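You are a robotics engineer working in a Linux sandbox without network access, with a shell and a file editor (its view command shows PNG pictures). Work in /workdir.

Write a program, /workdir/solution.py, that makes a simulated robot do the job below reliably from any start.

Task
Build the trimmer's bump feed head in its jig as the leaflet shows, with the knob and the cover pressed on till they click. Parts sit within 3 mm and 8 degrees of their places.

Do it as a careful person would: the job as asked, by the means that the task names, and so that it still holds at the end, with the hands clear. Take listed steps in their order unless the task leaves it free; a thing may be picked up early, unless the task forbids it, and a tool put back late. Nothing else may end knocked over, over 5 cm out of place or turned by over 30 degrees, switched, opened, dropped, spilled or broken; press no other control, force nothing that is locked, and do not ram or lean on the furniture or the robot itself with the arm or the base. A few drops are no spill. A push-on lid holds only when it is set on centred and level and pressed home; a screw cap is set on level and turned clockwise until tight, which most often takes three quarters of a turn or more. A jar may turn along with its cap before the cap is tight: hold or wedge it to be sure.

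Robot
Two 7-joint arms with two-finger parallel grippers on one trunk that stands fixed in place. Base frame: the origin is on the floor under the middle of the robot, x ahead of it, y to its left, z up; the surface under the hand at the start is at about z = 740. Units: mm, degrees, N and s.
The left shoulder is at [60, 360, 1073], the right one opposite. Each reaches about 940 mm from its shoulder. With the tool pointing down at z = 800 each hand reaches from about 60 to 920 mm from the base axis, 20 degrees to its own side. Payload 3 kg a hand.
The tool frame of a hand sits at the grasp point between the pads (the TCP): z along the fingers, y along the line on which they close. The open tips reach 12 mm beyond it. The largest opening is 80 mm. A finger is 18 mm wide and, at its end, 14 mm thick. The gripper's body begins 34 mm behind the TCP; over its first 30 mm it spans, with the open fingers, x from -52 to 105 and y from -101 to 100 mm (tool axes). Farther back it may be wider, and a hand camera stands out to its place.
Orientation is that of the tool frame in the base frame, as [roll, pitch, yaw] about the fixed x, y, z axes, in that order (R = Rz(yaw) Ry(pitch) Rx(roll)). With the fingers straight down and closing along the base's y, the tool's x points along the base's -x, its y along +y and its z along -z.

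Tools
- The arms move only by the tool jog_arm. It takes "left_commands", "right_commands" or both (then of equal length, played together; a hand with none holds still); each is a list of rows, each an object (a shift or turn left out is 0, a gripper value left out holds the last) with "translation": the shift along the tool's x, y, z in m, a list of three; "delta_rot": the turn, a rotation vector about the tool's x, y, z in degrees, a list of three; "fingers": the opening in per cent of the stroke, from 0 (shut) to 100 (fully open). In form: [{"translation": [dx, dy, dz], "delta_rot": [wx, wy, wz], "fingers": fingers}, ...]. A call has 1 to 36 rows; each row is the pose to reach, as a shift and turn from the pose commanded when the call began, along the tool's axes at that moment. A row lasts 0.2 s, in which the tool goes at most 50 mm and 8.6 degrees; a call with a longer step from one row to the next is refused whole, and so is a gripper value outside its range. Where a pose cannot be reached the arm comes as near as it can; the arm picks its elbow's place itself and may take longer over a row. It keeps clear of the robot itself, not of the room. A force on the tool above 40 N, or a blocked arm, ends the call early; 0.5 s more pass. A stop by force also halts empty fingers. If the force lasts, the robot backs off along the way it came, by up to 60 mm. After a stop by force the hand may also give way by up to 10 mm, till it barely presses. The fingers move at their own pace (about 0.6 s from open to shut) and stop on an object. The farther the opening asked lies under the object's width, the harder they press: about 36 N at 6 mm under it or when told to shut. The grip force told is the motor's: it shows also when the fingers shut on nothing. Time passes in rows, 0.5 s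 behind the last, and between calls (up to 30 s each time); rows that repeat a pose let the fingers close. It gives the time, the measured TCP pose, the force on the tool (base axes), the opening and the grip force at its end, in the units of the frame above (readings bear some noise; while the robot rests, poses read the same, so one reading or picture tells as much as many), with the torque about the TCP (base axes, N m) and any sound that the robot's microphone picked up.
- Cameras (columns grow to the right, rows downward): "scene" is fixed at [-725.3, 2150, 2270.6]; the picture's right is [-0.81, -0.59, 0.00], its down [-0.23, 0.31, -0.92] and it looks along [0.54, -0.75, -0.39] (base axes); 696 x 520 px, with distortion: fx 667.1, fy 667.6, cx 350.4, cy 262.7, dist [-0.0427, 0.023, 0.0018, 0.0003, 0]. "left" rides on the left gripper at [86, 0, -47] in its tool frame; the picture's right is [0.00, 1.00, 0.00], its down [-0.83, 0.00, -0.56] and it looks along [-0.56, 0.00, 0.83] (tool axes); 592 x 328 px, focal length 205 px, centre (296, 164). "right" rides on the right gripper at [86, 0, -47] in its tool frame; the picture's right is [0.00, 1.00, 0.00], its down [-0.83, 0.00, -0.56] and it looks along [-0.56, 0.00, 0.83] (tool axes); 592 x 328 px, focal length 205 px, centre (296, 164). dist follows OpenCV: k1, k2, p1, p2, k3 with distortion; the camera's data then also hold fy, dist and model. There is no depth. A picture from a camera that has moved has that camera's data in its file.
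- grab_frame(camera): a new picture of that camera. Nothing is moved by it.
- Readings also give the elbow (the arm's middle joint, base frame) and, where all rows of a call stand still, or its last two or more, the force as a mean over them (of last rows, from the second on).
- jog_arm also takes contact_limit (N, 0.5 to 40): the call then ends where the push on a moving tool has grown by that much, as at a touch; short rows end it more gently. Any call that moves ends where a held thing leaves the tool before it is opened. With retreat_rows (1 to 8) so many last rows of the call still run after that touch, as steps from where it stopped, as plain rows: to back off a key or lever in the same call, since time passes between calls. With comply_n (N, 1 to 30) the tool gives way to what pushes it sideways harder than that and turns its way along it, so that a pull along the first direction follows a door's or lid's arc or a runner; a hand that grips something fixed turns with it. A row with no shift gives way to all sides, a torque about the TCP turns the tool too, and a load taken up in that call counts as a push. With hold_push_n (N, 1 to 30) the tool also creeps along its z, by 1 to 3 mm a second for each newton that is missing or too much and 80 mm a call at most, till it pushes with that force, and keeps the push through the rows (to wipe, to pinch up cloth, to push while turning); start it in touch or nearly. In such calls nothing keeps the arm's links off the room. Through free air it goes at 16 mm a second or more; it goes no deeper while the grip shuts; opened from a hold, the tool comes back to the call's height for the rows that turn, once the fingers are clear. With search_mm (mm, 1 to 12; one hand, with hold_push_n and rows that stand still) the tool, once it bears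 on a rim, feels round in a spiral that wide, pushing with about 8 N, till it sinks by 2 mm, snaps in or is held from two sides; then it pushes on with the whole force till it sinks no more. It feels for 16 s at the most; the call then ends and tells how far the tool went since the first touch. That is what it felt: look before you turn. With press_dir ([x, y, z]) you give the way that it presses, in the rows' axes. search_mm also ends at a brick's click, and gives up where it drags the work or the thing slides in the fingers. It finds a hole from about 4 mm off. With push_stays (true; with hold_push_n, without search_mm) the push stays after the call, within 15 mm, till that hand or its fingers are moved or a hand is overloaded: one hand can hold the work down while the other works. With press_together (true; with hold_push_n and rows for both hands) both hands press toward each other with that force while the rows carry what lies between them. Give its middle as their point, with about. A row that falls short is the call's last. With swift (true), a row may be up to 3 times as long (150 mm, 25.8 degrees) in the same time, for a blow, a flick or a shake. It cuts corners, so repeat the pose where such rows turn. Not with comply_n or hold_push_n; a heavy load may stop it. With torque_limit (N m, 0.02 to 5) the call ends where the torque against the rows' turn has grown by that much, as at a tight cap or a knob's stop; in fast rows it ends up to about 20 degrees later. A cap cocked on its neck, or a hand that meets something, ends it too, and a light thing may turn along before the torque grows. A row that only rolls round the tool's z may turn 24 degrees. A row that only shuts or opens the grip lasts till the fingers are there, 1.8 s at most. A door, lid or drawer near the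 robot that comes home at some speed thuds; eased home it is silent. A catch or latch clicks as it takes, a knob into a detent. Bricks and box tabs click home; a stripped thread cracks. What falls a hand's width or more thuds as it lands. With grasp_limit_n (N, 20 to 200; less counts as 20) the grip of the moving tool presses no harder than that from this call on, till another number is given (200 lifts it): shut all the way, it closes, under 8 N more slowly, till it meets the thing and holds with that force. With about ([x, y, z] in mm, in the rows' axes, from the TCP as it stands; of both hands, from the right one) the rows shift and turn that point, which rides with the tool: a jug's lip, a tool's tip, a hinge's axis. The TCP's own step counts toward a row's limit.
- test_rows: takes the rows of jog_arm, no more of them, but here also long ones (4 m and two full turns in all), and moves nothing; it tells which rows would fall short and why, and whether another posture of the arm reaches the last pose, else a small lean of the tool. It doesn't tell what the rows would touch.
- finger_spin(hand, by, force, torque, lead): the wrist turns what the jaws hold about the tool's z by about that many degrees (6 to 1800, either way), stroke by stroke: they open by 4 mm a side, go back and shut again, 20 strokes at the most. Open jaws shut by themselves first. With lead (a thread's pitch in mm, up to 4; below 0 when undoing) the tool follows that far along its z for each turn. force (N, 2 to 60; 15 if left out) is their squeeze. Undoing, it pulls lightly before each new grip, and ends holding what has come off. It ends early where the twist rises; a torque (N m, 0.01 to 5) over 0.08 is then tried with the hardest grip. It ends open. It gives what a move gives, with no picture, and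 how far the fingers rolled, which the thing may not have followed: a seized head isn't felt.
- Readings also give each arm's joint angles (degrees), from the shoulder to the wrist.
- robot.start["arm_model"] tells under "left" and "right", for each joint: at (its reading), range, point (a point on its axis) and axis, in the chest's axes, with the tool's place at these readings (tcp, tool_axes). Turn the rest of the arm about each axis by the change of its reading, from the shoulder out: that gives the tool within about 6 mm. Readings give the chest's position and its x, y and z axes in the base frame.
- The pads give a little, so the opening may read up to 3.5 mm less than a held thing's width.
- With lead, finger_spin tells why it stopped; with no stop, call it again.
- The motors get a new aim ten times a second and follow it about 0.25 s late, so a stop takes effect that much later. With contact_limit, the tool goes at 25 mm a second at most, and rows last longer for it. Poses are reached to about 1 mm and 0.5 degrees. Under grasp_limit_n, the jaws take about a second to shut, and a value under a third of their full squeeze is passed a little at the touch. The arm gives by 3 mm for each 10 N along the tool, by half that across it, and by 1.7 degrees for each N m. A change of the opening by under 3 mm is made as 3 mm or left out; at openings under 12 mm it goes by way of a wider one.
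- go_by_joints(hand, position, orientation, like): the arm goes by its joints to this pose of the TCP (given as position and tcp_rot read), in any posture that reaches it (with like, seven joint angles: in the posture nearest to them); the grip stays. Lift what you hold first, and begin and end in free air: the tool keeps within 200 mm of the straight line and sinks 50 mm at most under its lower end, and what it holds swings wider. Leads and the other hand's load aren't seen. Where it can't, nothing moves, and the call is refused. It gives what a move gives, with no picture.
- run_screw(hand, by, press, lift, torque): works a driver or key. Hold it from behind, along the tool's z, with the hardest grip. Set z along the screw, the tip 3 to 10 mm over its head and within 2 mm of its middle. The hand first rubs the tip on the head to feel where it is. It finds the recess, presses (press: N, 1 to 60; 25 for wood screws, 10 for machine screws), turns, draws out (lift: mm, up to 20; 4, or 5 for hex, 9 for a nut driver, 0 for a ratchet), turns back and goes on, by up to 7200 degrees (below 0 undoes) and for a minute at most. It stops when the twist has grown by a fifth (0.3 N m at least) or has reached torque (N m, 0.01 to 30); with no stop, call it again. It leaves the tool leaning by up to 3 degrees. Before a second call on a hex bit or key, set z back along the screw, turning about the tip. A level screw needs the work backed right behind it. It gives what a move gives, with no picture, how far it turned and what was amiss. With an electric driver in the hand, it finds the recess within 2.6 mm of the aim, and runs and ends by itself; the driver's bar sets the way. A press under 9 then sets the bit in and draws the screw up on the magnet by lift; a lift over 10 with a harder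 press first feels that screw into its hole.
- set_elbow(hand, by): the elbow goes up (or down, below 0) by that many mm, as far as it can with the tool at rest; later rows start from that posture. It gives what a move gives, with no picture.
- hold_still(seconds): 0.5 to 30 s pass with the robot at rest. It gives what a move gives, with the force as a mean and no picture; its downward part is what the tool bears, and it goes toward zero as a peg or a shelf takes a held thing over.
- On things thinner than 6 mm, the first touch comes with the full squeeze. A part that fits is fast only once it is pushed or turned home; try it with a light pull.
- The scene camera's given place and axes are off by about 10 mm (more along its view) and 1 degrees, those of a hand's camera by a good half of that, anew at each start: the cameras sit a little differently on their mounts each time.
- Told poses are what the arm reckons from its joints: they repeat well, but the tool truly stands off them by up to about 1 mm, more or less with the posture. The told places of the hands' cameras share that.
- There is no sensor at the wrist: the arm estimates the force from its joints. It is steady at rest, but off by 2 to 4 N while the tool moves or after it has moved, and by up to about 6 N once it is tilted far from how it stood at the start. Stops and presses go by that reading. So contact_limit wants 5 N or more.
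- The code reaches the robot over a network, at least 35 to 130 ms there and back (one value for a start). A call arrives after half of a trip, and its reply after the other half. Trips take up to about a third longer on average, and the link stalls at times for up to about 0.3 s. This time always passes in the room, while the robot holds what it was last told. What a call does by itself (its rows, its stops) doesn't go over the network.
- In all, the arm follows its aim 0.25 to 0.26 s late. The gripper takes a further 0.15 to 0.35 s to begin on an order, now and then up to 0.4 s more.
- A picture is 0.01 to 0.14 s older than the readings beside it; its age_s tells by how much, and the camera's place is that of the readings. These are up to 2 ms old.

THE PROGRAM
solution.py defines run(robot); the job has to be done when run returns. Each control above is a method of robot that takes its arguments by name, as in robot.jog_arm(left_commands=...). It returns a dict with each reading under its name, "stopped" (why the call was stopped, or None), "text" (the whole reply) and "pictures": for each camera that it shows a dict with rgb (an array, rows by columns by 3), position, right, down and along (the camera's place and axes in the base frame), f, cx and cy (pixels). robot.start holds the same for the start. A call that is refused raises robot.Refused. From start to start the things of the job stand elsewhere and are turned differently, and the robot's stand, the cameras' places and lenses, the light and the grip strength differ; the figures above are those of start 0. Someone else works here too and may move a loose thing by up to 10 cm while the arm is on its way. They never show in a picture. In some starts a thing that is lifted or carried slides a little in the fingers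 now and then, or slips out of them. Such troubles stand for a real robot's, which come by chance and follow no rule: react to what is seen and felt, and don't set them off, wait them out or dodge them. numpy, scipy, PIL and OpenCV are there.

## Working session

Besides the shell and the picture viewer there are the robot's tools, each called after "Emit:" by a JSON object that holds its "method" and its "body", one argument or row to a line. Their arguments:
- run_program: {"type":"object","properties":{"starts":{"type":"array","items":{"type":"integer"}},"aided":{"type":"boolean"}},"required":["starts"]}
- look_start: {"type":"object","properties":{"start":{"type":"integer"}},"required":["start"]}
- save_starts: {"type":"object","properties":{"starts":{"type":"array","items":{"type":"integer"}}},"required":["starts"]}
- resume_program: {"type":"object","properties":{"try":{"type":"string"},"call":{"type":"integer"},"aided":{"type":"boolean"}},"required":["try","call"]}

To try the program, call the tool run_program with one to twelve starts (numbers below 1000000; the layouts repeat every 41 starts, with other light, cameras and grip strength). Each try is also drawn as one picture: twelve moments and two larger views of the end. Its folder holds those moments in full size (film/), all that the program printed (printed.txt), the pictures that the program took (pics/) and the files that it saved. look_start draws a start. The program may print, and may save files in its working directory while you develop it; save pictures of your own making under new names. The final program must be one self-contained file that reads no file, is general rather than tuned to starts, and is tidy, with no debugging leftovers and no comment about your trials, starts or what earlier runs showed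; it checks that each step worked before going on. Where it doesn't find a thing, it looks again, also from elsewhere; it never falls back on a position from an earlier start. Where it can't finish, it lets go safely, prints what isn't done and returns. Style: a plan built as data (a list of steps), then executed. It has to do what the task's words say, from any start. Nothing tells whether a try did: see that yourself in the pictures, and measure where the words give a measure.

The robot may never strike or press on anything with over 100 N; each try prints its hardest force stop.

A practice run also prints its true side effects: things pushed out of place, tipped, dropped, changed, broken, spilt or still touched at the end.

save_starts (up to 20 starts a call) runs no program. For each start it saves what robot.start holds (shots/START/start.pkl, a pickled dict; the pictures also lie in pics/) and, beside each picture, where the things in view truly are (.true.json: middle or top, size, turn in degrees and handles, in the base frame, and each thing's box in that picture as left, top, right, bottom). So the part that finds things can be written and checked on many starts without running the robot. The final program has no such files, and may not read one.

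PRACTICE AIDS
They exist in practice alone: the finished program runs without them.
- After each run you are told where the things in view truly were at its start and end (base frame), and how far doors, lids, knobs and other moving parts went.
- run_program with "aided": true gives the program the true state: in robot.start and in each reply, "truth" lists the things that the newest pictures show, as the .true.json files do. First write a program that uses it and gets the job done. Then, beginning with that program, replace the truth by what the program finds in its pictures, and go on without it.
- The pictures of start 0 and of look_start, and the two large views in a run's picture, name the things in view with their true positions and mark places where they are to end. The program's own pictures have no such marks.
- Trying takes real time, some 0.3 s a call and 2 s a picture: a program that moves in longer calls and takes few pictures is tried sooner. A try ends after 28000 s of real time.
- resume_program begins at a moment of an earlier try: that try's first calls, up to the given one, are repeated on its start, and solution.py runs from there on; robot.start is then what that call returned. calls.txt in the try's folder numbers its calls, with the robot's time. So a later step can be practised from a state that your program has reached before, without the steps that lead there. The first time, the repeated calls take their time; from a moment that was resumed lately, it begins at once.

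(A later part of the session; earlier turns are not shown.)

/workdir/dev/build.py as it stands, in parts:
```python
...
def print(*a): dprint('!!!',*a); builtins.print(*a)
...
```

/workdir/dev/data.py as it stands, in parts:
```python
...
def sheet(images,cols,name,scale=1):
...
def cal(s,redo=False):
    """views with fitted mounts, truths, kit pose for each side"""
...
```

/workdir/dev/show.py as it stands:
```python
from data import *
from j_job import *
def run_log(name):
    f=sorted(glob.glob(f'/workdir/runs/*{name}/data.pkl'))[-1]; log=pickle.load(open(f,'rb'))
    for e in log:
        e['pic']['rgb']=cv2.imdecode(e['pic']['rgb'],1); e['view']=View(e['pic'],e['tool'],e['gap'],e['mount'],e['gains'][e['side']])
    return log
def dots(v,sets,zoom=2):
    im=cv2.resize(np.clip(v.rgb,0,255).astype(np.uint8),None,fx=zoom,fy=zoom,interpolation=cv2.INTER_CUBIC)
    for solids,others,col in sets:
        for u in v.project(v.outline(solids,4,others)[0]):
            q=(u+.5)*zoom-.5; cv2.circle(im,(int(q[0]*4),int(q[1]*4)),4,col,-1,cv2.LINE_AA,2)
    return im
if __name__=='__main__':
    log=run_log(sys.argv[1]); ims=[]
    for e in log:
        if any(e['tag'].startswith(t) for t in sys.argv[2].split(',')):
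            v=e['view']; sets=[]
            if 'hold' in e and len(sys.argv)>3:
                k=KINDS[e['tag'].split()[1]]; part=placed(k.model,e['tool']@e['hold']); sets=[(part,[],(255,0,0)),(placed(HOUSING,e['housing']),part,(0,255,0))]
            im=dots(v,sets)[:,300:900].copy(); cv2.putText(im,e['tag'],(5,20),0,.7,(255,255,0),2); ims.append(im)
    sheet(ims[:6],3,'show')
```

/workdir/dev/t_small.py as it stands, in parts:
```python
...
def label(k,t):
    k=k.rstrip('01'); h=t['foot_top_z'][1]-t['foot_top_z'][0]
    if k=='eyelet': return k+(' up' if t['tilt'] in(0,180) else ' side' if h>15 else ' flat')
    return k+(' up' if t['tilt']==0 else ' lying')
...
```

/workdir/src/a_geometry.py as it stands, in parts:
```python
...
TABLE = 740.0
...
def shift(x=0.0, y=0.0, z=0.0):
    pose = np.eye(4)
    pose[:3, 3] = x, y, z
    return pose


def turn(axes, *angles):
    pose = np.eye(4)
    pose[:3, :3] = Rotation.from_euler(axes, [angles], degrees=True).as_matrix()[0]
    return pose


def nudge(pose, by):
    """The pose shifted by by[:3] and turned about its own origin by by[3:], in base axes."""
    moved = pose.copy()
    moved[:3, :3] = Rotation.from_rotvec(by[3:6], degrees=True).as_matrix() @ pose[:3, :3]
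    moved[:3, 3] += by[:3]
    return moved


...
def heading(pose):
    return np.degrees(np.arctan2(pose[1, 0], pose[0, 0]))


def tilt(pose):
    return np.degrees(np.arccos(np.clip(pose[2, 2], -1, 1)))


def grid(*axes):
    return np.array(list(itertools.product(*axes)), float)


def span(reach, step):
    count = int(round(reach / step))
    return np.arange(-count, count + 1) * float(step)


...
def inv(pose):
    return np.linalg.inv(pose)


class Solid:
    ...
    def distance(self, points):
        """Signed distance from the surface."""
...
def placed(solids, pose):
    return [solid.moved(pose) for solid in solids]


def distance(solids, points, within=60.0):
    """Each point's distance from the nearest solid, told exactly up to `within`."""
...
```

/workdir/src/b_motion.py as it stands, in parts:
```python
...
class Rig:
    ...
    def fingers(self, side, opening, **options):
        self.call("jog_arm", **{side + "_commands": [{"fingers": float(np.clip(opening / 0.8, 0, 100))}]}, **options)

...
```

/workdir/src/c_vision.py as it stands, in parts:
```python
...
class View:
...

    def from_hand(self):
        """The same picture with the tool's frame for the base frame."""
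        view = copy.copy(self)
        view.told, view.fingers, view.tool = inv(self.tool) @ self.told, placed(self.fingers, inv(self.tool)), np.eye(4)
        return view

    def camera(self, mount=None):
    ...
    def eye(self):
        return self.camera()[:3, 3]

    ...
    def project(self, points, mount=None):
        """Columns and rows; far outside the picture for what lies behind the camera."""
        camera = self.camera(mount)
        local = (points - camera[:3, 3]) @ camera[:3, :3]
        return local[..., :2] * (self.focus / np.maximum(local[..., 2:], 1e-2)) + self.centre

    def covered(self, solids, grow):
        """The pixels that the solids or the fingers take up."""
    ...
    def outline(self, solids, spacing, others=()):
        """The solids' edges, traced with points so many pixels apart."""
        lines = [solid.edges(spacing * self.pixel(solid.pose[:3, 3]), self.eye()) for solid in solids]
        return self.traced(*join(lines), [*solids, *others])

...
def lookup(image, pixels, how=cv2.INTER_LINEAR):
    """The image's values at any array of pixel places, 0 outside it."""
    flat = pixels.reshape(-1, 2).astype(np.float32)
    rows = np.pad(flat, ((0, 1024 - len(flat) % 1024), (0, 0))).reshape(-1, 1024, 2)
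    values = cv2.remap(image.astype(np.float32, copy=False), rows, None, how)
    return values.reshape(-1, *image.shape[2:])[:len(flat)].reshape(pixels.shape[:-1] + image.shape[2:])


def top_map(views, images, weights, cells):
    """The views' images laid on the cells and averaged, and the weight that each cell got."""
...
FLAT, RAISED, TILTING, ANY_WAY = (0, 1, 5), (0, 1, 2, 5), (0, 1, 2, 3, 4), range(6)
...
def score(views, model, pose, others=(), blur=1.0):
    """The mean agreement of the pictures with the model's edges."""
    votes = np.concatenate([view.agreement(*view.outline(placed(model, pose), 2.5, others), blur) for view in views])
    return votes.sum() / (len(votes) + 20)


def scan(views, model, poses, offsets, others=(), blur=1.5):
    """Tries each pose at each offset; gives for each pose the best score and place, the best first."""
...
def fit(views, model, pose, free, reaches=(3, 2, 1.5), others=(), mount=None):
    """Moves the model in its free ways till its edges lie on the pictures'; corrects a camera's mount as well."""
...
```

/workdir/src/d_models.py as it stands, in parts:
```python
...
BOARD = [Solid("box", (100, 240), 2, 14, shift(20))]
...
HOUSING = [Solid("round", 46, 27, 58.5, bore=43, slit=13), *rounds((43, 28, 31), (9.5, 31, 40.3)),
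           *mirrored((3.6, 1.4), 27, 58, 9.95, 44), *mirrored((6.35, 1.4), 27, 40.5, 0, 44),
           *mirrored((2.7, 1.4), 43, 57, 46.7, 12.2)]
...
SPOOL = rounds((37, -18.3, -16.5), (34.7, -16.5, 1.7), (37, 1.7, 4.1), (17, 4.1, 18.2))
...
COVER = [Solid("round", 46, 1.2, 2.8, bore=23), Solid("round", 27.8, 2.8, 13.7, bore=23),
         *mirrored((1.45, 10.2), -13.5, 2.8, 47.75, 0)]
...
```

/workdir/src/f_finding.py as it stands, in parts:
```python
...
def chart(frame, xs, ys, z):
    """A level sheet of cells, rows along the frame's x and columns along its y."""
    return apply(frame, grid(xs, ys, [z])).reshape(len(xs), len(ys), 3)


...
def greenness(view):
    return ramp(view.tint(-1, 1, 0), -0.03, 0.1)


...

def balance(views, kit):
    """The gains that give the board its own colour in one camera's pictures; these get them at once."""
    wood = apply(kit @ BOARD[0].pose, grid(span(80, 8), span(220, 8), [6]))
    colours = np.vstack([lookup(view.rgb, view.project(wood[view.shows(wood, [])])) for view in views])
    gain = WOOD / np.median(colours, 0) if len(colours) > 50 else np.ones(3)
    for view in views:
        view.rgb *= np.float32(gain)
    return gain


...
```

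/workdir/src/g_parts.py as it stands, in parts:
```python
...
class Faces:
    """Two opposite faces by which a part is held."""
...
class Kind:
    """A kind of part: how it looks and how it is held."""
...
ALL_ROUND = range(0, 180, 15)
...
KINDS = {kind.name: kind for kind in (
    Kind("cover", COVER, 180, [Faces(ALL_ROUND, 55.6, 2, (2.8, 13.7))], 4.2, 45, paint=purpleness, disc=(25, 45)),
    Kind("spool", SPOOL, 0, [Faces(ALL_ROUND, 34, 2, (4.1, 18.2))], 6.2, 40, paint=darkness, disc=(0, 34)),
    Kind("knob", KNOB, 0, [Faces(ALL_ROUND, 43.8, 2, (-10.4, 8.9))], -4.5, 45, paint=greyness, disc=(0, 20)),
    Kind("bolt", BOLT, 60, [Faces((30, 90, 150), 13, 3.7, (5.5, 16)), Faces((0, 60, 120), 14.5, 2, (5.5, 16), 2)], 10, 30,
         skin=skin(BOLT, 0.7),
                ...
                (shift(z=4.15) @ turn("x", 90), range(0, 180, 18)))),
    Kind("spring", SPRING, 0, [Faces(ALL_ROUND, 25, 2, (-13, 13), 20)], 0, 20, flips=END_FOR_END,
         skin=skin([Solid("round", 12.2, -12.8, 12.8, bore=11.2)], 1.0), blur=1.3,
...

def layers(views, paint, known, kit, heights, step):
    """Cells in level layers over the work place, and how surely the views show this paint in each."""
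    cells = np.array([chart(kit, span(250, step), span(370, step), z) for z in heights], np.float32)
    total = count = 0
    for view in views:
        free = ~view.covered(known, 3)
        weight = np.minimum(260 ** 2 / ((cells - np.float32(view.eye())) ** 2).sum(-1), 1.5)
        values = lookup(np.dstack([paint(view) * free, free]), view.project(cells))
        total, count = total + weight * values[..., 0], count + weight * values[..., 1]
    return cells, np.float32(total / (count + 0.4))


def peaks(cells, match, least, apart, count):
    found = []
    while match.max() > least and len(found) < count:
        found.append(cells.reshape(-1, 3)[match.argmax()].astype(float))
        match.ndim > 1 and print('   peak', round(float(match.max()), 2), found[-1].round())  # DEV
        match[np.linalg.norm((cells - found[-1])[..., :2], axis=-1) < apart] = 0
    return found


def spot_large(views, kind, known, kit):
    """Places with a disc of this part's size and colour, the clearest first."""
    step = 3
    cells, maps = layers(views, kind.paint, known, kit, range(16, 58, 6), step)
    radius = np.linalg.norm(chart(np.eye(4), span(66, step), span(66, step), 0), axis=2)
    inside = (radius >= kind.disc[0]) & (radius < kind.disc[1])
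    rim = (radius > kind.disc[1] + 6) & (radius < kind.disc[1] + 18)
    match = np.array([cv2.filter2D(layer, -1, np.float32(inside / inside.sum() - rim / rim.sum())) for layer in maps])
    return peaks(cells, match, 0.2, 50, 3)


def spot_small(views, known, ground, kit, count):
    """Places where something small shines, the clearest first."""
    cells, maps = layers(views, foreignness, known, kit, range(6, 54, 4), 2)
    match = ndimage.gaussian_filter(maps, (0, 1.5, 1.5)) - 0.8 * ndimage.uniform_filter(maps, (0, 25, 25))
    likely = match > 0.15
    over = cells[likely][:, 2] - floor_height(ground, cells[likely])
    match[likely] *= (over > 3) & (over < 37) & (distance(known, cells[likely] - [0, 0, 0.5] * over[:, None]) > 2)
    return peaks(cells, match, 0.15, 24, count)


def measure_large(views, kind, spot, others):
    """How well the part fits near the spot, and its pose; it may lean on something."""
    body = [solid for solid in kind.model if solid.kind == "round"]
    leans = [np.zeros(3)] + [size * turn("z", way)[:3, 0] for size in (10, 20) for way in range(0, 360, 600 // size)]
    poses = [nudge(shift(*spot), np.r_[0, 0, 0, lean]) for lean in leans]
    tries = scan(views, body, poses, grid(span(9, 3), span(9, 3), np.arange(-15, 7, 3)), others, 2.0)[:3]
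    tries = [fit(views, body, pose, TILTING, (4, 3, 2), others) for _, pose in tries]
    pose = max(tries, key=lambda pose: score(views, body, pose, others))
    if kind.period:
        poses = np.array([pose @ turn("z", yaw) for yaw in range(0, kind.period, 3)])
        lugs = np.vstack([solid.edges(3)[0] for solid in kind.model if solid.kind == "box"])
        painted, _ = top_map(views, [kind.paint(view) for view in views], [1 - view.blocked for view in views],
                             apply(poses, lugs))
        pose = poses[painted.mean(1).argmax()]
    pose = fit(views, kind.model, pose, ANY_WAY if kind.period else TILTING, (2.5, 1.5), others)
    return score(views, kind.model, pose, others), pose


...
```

View /workdir/runs/020_start3/film.png

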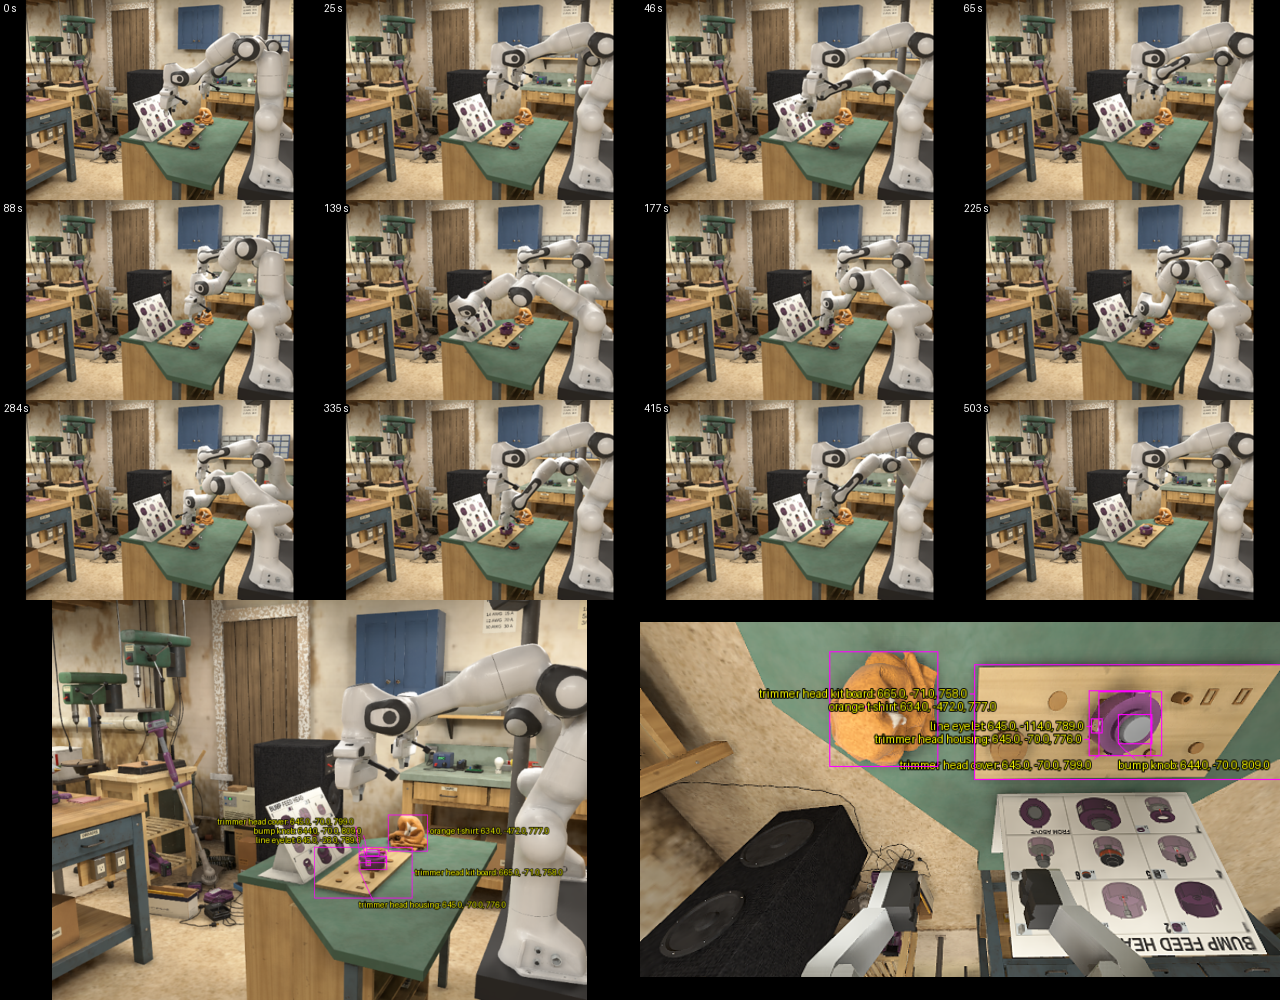

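```bash
cd /workdir/dev; cat > s_cover.py <<'E'
from show import *
ims=[]
for r in ('020_start26','020_start3','020_start23'):
    log=run_log(r)
    for e in log:
        if e['tag']=='aim cover':
            v=e['view']; part=placed(COVER,e['tool']@e['hold'])
            ims.append(dots(v,[],3)[150:900,440:1340]); ims.append(dots(v,[(part,[],(255,255,0))],3)[150:900,440:1340])
sheet(ims[:4],2,'show')
E
python3 s_cover.py; grep "cover" ../runs/020_start{26,3,23}/log.txt | cut -c1-220; grep -A3 "prepared cover" ../runs/020_start{26,3,23}/log.txt | grep gripped
```

```text
../runs/020_start26/log.txt:   made out cover 0.57 [ 745.4 -150.4  769.1] 0 180
../runs/020_start26/log.txt:[237 t422] ===== press the cover on
../runs/020_start26/log.txt:   made out cover 0.56 [ 745.3 -150.2  769.3] 0 178
../runs/020_start26/log.txt:[243 t430] prepared cover right fit 1.7 tool [-180.    0. -167.] TRUE-est [-0.3  0.2 -0.3] yaw -90.0 tilt 0 (est yaw 177.8 tilt 0.1)
../runs/020_start26/log.txt:!!! NOT HOME press the cover on 9.226555590230419
../runs/020_start3/log.txt:   made out cover 0.54 [ 694.4 -252.1  770.9] 0 180
../runs/020_start3/log.txt:[256 t450] ===== press the cover on
../runs/020_start3/log.txt:   made out cover 0.5 [ 694.3 -251.2  770.6] 0 178
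../runs/020_start3/log.txt:[262 t458] prepared cover right fit 1.7 tool [ 180.   -0. -122.] TRUE-est [ 0.7  1.2 -1.6] yaw -90.0 tilt 0 (est yaw 178.3 tilt 0.2)
../runs/020_start23/log.txt:   made out cover 0.52 [ 644.2 -249.7  770.2] 0 179
../runs/020_start23/log.txt:[241 t432] ===== press the cover on
../runs/020_start23/log.txt:   made out cover 0.53 [ 644.3 -249.5  770.6] 0 178
../runs/020_start23/log.txt:[247 t439] prepared cover right fit 1.7 tool [180.  -0. -17.] TRUE-est [ 0.7 -0.5 -1.6] yaw -90.0 tilt 0 (est yaw 177.9 tilt 0.0)
../runs/020_start26/log.txt-[249 t443] gripped 50.2 off [ 0.2 -0.3  0.4] TRUE-est [-0.3 -0.8 -0.3] yaw -90.0 tilt 0 (est yaw 177.8 tilt 0.1)
../runs/020_start3/log.txt-[268 t468] gripped 50.4 off [0.1 0.4 0.6] TRUE-est [-0.3  1.3 -0.6] yaw -90.0 tilt 0 (est yaw 178.3 tilt 0.2)
../runs/020_start23/log.txt-[253 t450] gripped 49.6 off [0.2 0.6 0.5] TRUE-est [ 0.7 -0.6 -1.6] yaw -90.0 tilt 0 (est yaw 177.9 tilt 0.0)
```

View /workdir/pics/show.png

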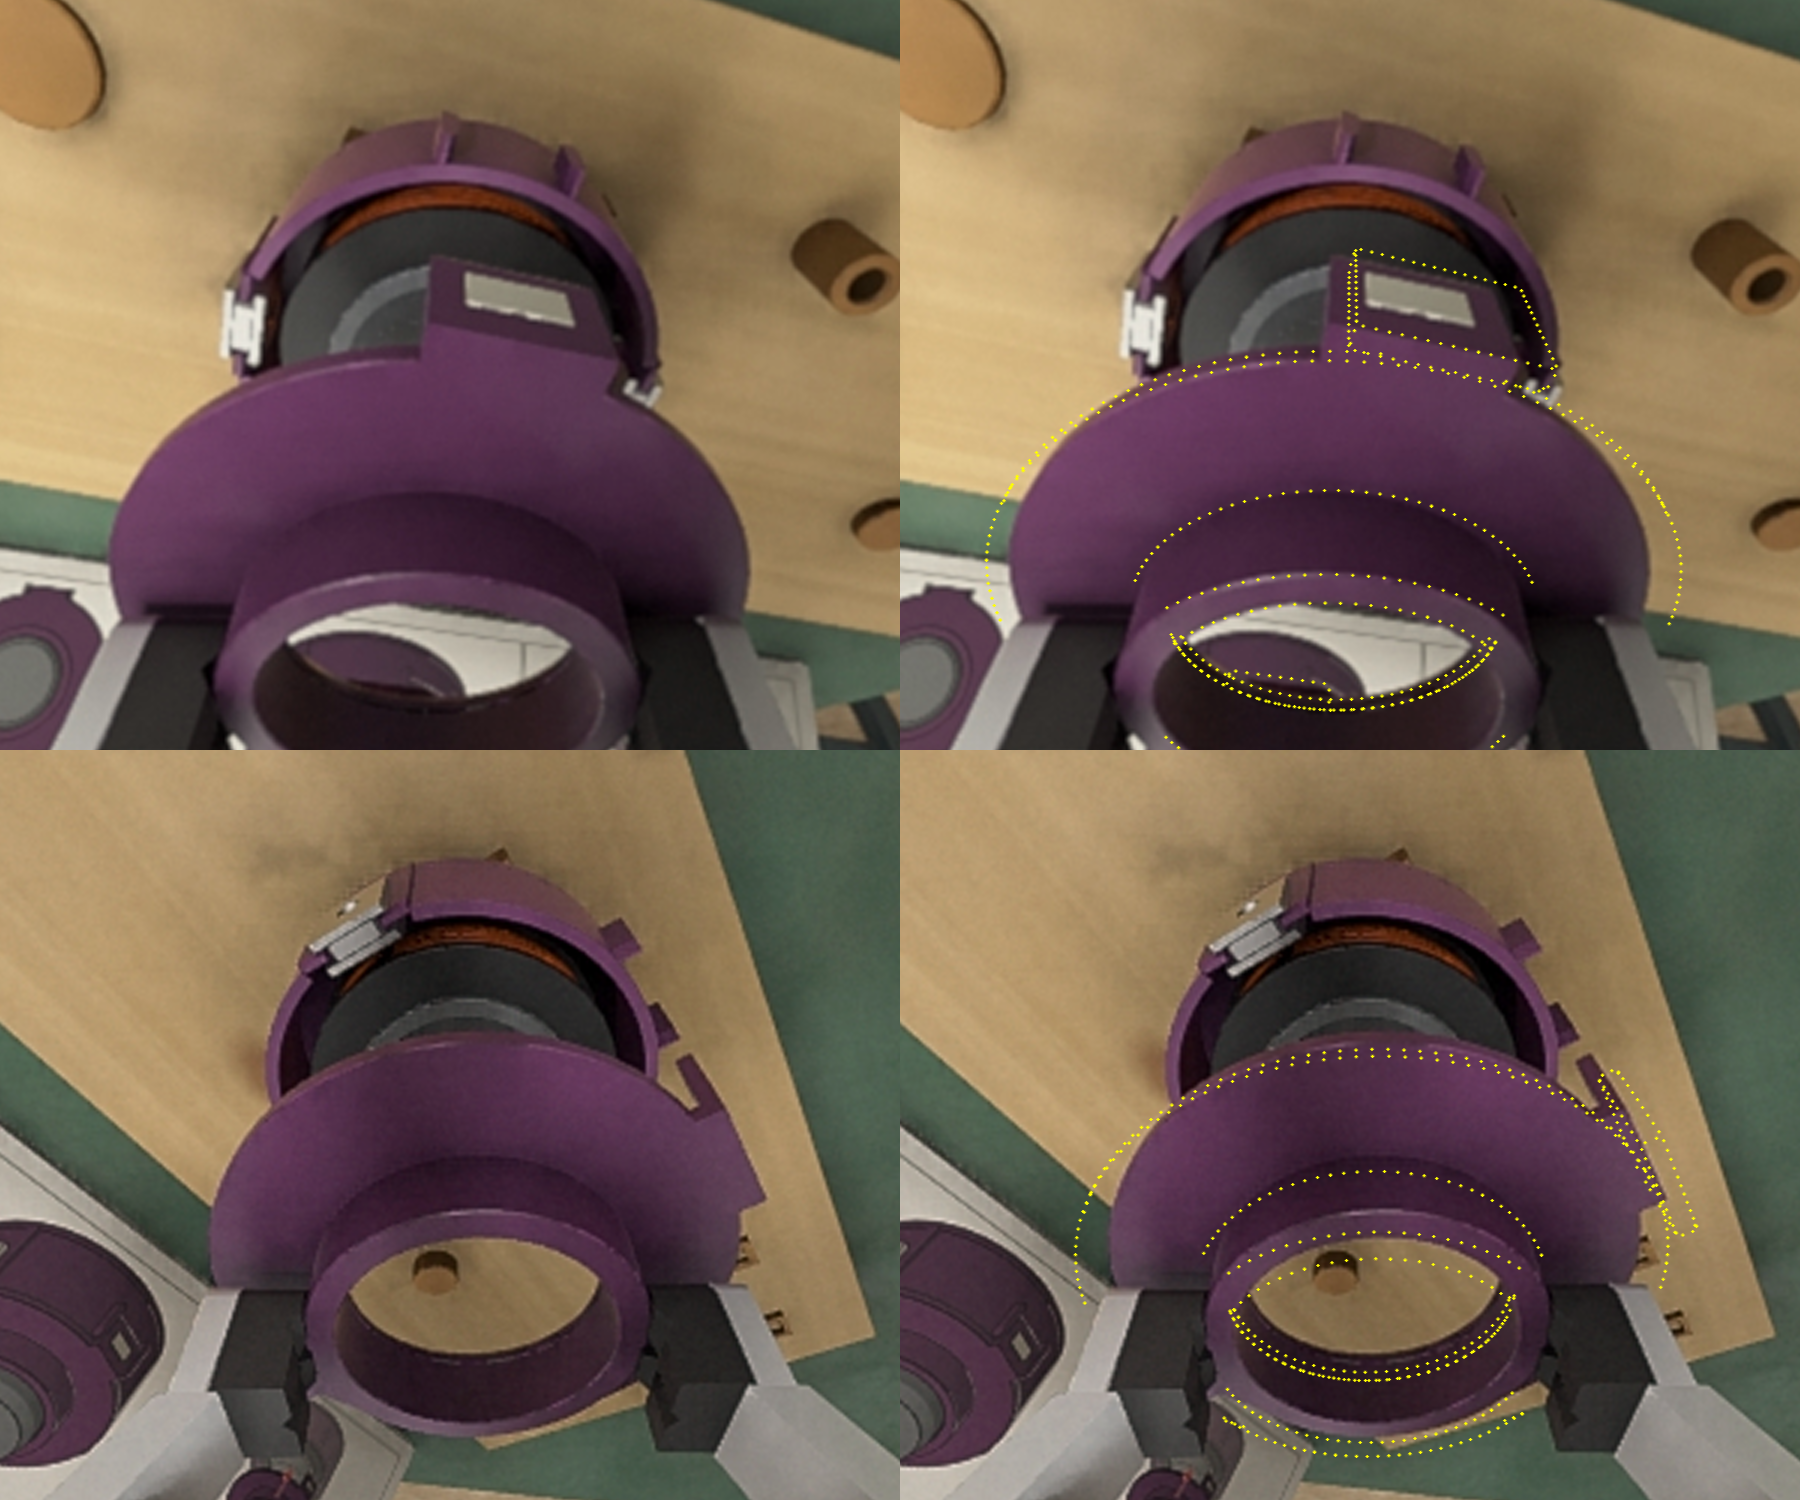

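```bash
cd /workdir/src; python3 - <<'E'
s=open('c_vision.py').read()
s=s.replace('''    def from_hand(self):
        """The same picture with the tool's frame for the base frame."""
        view = copy.copy(self)
        view.told, view.fingers, view.tool = inv(self.tool) @ self.told, placed(self.fingers, inv(self.tool)), np.eye(4)
        return view
''','''    def from_hand(self, squash):
        """The same picture in the tool's frame, for a thing that the fingers squash to this share of its width."""
        view = copy.copy(self)
        view.told = np.diag([1, squash, 1, 1]) @ inv(self.tool) @ self.told
        view.fingers, view.tool = placed(self.fingers, inv(self.tool)), np.eye(4)
        return view
''')
open('c_vision.py','w').write(s)
s=open('g_parts.py').read()
s=s.replace('''def measure_large(''','''def turn_by_lugs(views, kind, pose, others):
    """The pose turned a little about its axis, so that the edges of the part's lugs fit best."""
    lugs, body = ([solid for solid in kind.model if (solid.kind == "box") == box] for box in (True, False))
    poses = [pose @ turn("z", yaw) for yaw in span(7, 0.5)]
    return max(poses, key=lambda pose: score(views, lugs, pose, [*others, *placed(body, pose)]))


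def measure_large(''')
s=s.replace('''        pose = poses[painted.mean(1).argmax()]
''','''        pose = turn_by_lugs(views, kind, poses[painted.mean(1).argmax()], others)
''')
s+='''

def measure_held(view, kind, hold, gap):
    """A large part's pose in the tool frame, and how well it fits; it may have slid or tipped in the fingers."""
    views = [view.from_hand(min((gap + 1.2) / kind.faces[0].width, 1))]
    body = [solid for solid in kind.model if solid.kind == "round"]
    poses = [nudge(hold, [0, 0, 0, 0, tip, 0]) for tip in span(12, 6)]
    tries = scan(views, body, poses, grid(span(4, 2), [0], np.arange(-2, 9, 2)), blur=2.0)
    holds = [fit(views, body, pose, TILTING, (5, 3, 2)) for _, pose in tries[:2]]
    holds.append(fit(views, body, shift(*(tries[0][1] - hold)[:3, 3]) @ hold, (0, 1, 2), (6, 4, 3, 2)))
    hold = holds[np.argmax([score(views, body, pose) * bias for pose, bias in zip(holds, (1, 1, 1.15))])]
    if kind.period:
        hold = fit(views, kind.model, turn_by_lugs(views, kind, hold, []), RAISED, (2, 1.5))
    return score(views, kind.model, hold), hold
'''
open('g_parts.py','w').write(s)
E
cd ../dev; cat > s_held.py <<'E'
from show import *
ims=[]
for r in sys.argv[1:]:
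    log=run_log(r)
    cl=[e['view'] for e in log if e['tag']=='close cover'][-3:]
    t=[t for e in log if e['tag']=='close cover' for t in e['truth'] if 'cover' in t['name']]
    if t: q,p=measure_large(cl,KINDS['cover'],np.array(t[-1]['centre'])+[0,0,6],[]); print(r,'cover',round(q,2),p[:3,3]-t[-1]['centre'],round(heading(p),1),t[-1]['yaw'])
    for e in log:
        if e['tag'] in('aim cover','aim spool','aim knob'):
            k=KINDS[e['tag'][4:]]; v=e['view']; t0=time.time(); q,h=measure_held(v,k,e['hold'],e['gap']); P=e['tool']@h; P0=e['tool']@e['hold']
            t=[t for t in e['truth'] if k.name in t['name']][0]
            print('  ',k.name,round(q,2),'moved',(h-e['hold'])[:3,3],Rotation.from_matrix((h@inv(e['hold']))[:3,:3]).as_rotvec(degrees=True),'true-est',t['centre']-P[:3,3],'before',t['centre']-P0[:3,3],'yaw',t['yaw'],round(heading(P),1),'tilt',t['tilt'],round(tilt(P),1),round(time.time()-t0,1))
            if k.name=='cover': ims.append(dots(v.from_hand(min((e['gap']+1.2)/55.6,1)),[(placed(COVER,h),[],(255,255,0))],3)[150:900,440:1340])
            if k.name=='knob':
                oth=placed(k.model,P); H=fit([v],HOUSING,e['housing'],FLAT,(5,3,2,1.5),oth+placed(SPOOL,e['housing']@shift(z=51.5))); oth+=placed(HOUSING,H)
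                s0=scan([v],SPOOL,[H@shift(z=51.5)],grid(span(4,1),span(4,1),[0]),oth,1.0)[0]; S=fit([v],SPOOL,s0[1],(0,1),(2,1.5),oth)
                ts=[t for t in e['truth'] if 'spool' in t['name']][0]; th=[t for t in e['truth'] if 'housing' in t['name']][0]
                print('      spool in housing',round(s0[0],2),(S-H)[:2,3],'true',np.subtract(ts['centre'],th['centre'])[:2])
sheet(ims[:4],2,'show')
E
python3 s_held.py 020_start26 020_start3 020_start23 019_start26
```

```text
020_start26 cover 0.56 [ 0.3 -0.1  0.3] 179.9 -90.0
   spool 0.47 moved [ 1.6 -0.  -0. ] [0. 0. 0.] true-est [ 0.6  0.9 -0.8] before [-0.5 -0.3 -0.8] yaw -87.0 -120.0 tilt 0 0.1 0.2
   knob 0.35 moved [-0.5 -0.6  0.6] [-0.  0. -0.] true-est [-1.2  0.1  1.3] before [-0.4 -0.1  0.8] yaw 14.0 0.0 tilt 1 0.0 0.1
      spool in housing 0.52 [ 0.1 -0.1] true [ 0. -1.]
   cover 0.39 moved [ 0.5 -1.2 -0.4] [-0.   0.  -2.2] true-est [-0.5  0.5 -0.7] before [-0.7 -0.8 -0.3] yaw -88.0 -177.7 tilt 0 0.3 0.2
020_start3 cover 0.51 [-0.7 -1.2  1.6] -180.0 -90.0
   spool 0.52 moved [ 0.7 -1.4  0.5] [-0.  0. -0.] true-est [ 0.8 -0.5 -0.1] before [ 1.1  1.  -0.6] yaw -137.0 -0.2 tilt 0 0.3 0.1
   knob 0.4 moved [ 0.3 -0.4  1.5] [ 0.  0. -0.] true-est [-0.6  0.9  0.2] before [-1.   0.7 -1.3] yaw -47.0 80.0 tilt 0 0.1 0.1
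      spool in housing 0.47 [1.2 0.2] true [2. 0.]
   cover 0.47 moved [0.5 1.2 3.2] [-0.  -0.  -3.2] true-est [ 1.5  1.4 -1.7] before [ 0.2  1.5 -4.9] yaw -87.0 -177.0 tilt 0 0.1 0.2
020_start23 cover 0.55 [-0.7  0.5  1.6] 180.0 -90.0
   spool 0.51 moved [ 0.  -1.1 -0.7] [ 0.  0. -0.] true-est [-1.1  0.6  0.7] before [-1.3 -0.5  1.4] yaw -89.0 -19.8 tilt 0 0.1 0.1
   knob 0.4 moved [-1.1  0.4  0.3] [0. 0. 0.] true-est [-0.2 -1.5 -0. ] before [-0.1 -0.4 -0.3] yaw 47.0 -100.1 tilt 0 0.2 0.1
      spool in housing 0.47 [-0.2 -0.1] true [0. 0.]
   cover 0.42 moved [ 1.   0.8 -0.4] [-0.  -0.  -2.4] true-est [ 0.6 -0.6 -1.5] before [-0.2  0.4 -1.1] yaw 92.0 2.7 tilt 0 0.1 0.2
019_start26 cover 0.57 [ 0.2 -0.1  0.5] 180.0 -90.0
   spool 0.44 moved [1.6 1.4 1. ] [0. 0. 0.] true-est [ 0.4  0.4 -0.5] before [-1.7  0.2 -1.5] yaw -87.0 -120.2 tilt 0 0.3 0.2
   knob 0.34 moved [-1.1  0.1  0.2] [-0.  0. -0.] true-est [-1.5 -0.3  1.1] before [-0.6  0.3  0.9] yaw 12.0 -0.2 tilt 0 0.1 0.1
      spool in housing 0.46 [ 1.5 -0.9] true [ 2. -1.]
```

View /workdir/pics/show.png

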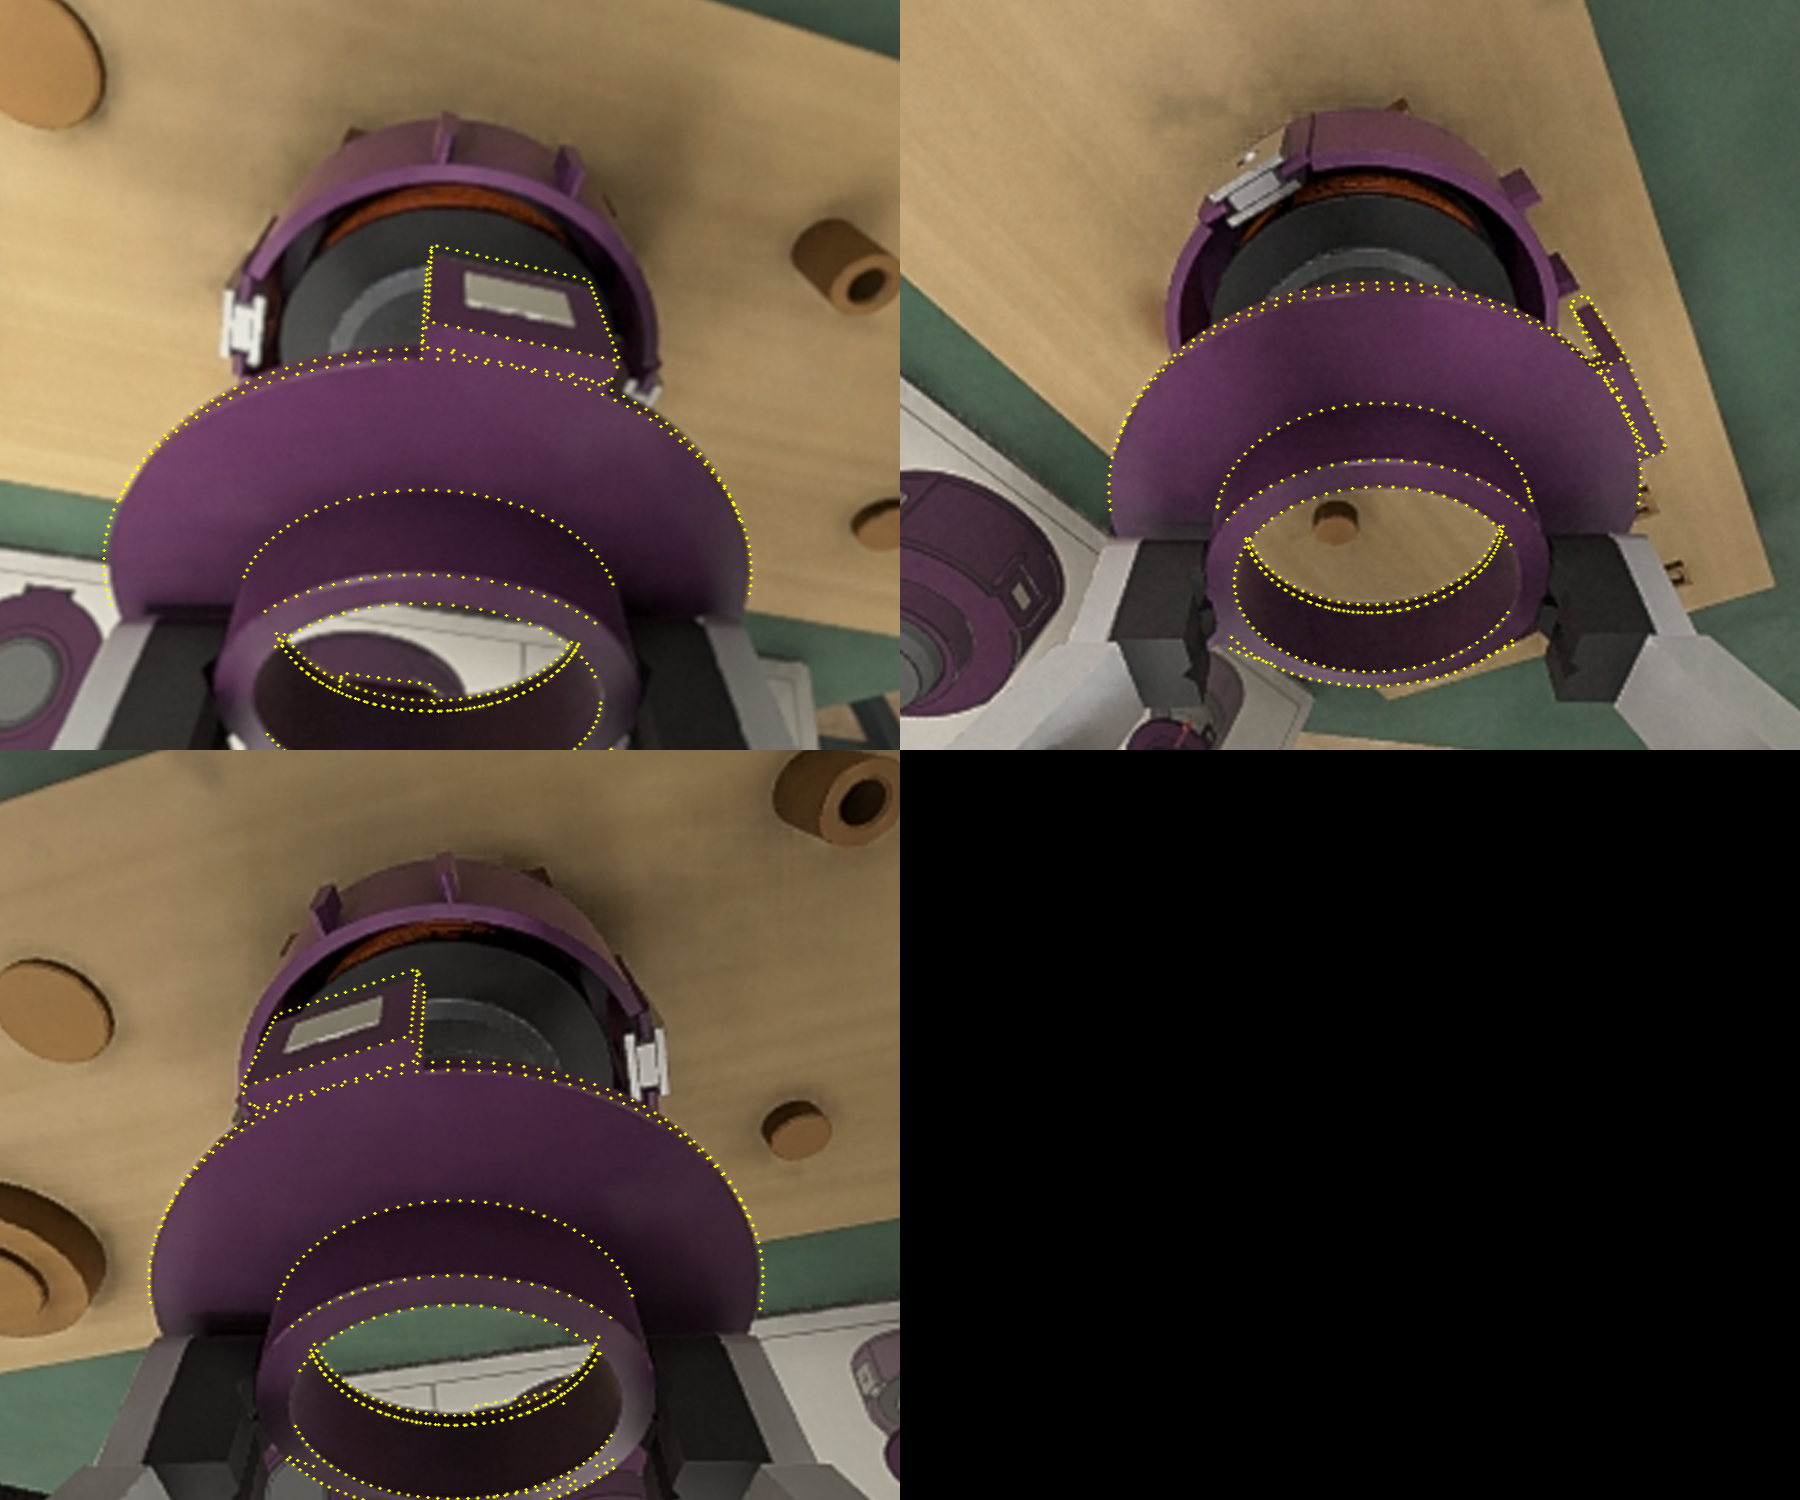

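```bash
cd /workdir/src; python3 - <<'E'
s=open('g_parts.py').read()
s=s.replace('''    Kind("cover", COVER, 180, [Faces(ALL_ROUND, 55.6, 2, (2.8, 13.7))], 4.2, 45, paint=purpleness, disc=(25, 45)),''',
'''    Kind("cover", COVER, 180, [Faces(yaws, 55.6, 2, (2.8, 13.7)) for yaws in ((90, 75, 105, 60, 120), ALL_ROUND)], 4.2, 22,
         paint=purpleness, disc=(25, 45)),''')
s=s.replace('''[Faces(ALL_ROUND, 25, 2, (-13, 13), 20)], 0, 20,''','''[Faces(ALL_ROUND, 25, 2, (-13, 13), 20)], 0, 25,''')
a=s.index('def layers('); b=s.index('def peaks(')
s=s[:a]+'''def layers(views, paint, known, table, heights, step):
    """Cells in level layers over the table (its outline), and how surely the views show this paint in each."""
    xs, ys = (np.arange(low, high, step) for low, high in zip(table.min(0), table.max(0)))
    cells = np.array([chart(np.eye(4), xs, ys, TABLE + z) for z in heights], np.float32)
    total = count = 0
    for view in views:
        free = ~view.covered(known, 3)
        weight = np.minimum(260 ** 2 / ((cells - np.float32(view.eye())) ** 2).sum(-1), 1.5)
        values = lookup(np.dstack([paint(view) * free, free]), view.project(cells))
        total, count = total + weight * values[..., 0], count + weight * values[..., 1]
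    return cells, np.float32(total / (count + 0.4)) * within(table, cells[0])


'''+s[b:]
s=s.replace("def spot_large(views, kind, known, kit):","def spot_large(views, kind, known, table):").replace("layers(views, kind.paint, known, kit,","layers(views, kind.paint, known, table,")
s=s.replace("def spot_small(views, known, ground, kit, count):","def spot_small(views, known, ground, table, count):").replace("layers(views, foreignness, known, kit,","layers(views, foreignness, known, table,")
open('g_parts.py','w').write(s)
s=open('f_finding.py').read()
s=s.replace('''def balance(''','''def find_table(views, kit):
    """The outline of the green top round the kit, a little inside its edge."""
    cells = chart(shift(*kit[:2, 3] - [120, 0]), span(380, 5), span(480, 5), TABLE)
    green, seen = top_map(views, [greenness(view) for view in views], [1 - view.blocked for view in views], cells)
    top = (green > 0.7) & (seen > 0.5) | (distance(placed(BOARD, kit), cells) < 25)
    labels, _ = ndimage.label(ndimage.binary_erosion(top, np.ones((5, 5))))
    return cv2.convexHull(np.float32(cells[labels == np.bincount(labels[labels > 0]).argmax()][:, :2]))[:, 0]


def within(outline, points):
    """Which points lie over a convex outline."""
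    sides, ways = np.roll(outline, -1, 0) - outline, points[..., None, :2] - outline
    return np.all(sides[:, 0] * ways[..., 1] - sides[:, 1] * ways[..., 0] >= 0, -1)


def balance(''')
open('f_finding.py','w').write(s)
E
cd ../dev; cat > s_table.py <<'E'
from show import *
ims=[]
for s in (123,125,127,143,142,157):
    V,T=cal(s); ov=[v for v in V if v.tag=='over']; kit=T['kit']; tb=find_table(ov,kit)
    cells=chart(np.eye(4),np.arange(1150,150,-2.),np.arange(650,-650,-2.),740)
    im=np.dstack([top_map(ov,[v.rgb[...,c] for v in ov],[1-v.blocked for v in ov],cells)[0] for c in range(3)]).clip(0,255).astype(np.uint8)
    m=within(tb,cells); im[m^ndimage.binary_erosion(m)]=(255,0,0); ims.append(im); print(s,tb.min(0),tb.max(0),len(tb),kit[:2,3])
sheet(ims,3,'show')
E
python3 s_table.py
```

```text
123 [ 355. -490.] [945. 450.] 11 [695. -20.]
125 [ 395. -490.] [995. 450.] 13 [745. -20.]
127 [ 390. -500.] [905. 440.] 8 [655. -30.]
143 [ 480. -450.] [955. 490.] 8 [705.  20.]
142 [ 440. -540.] [1045.  400.] 12 [795. -70.]
157 [ 425. -500.] [905. 440.] 8 [655. -30.]
```

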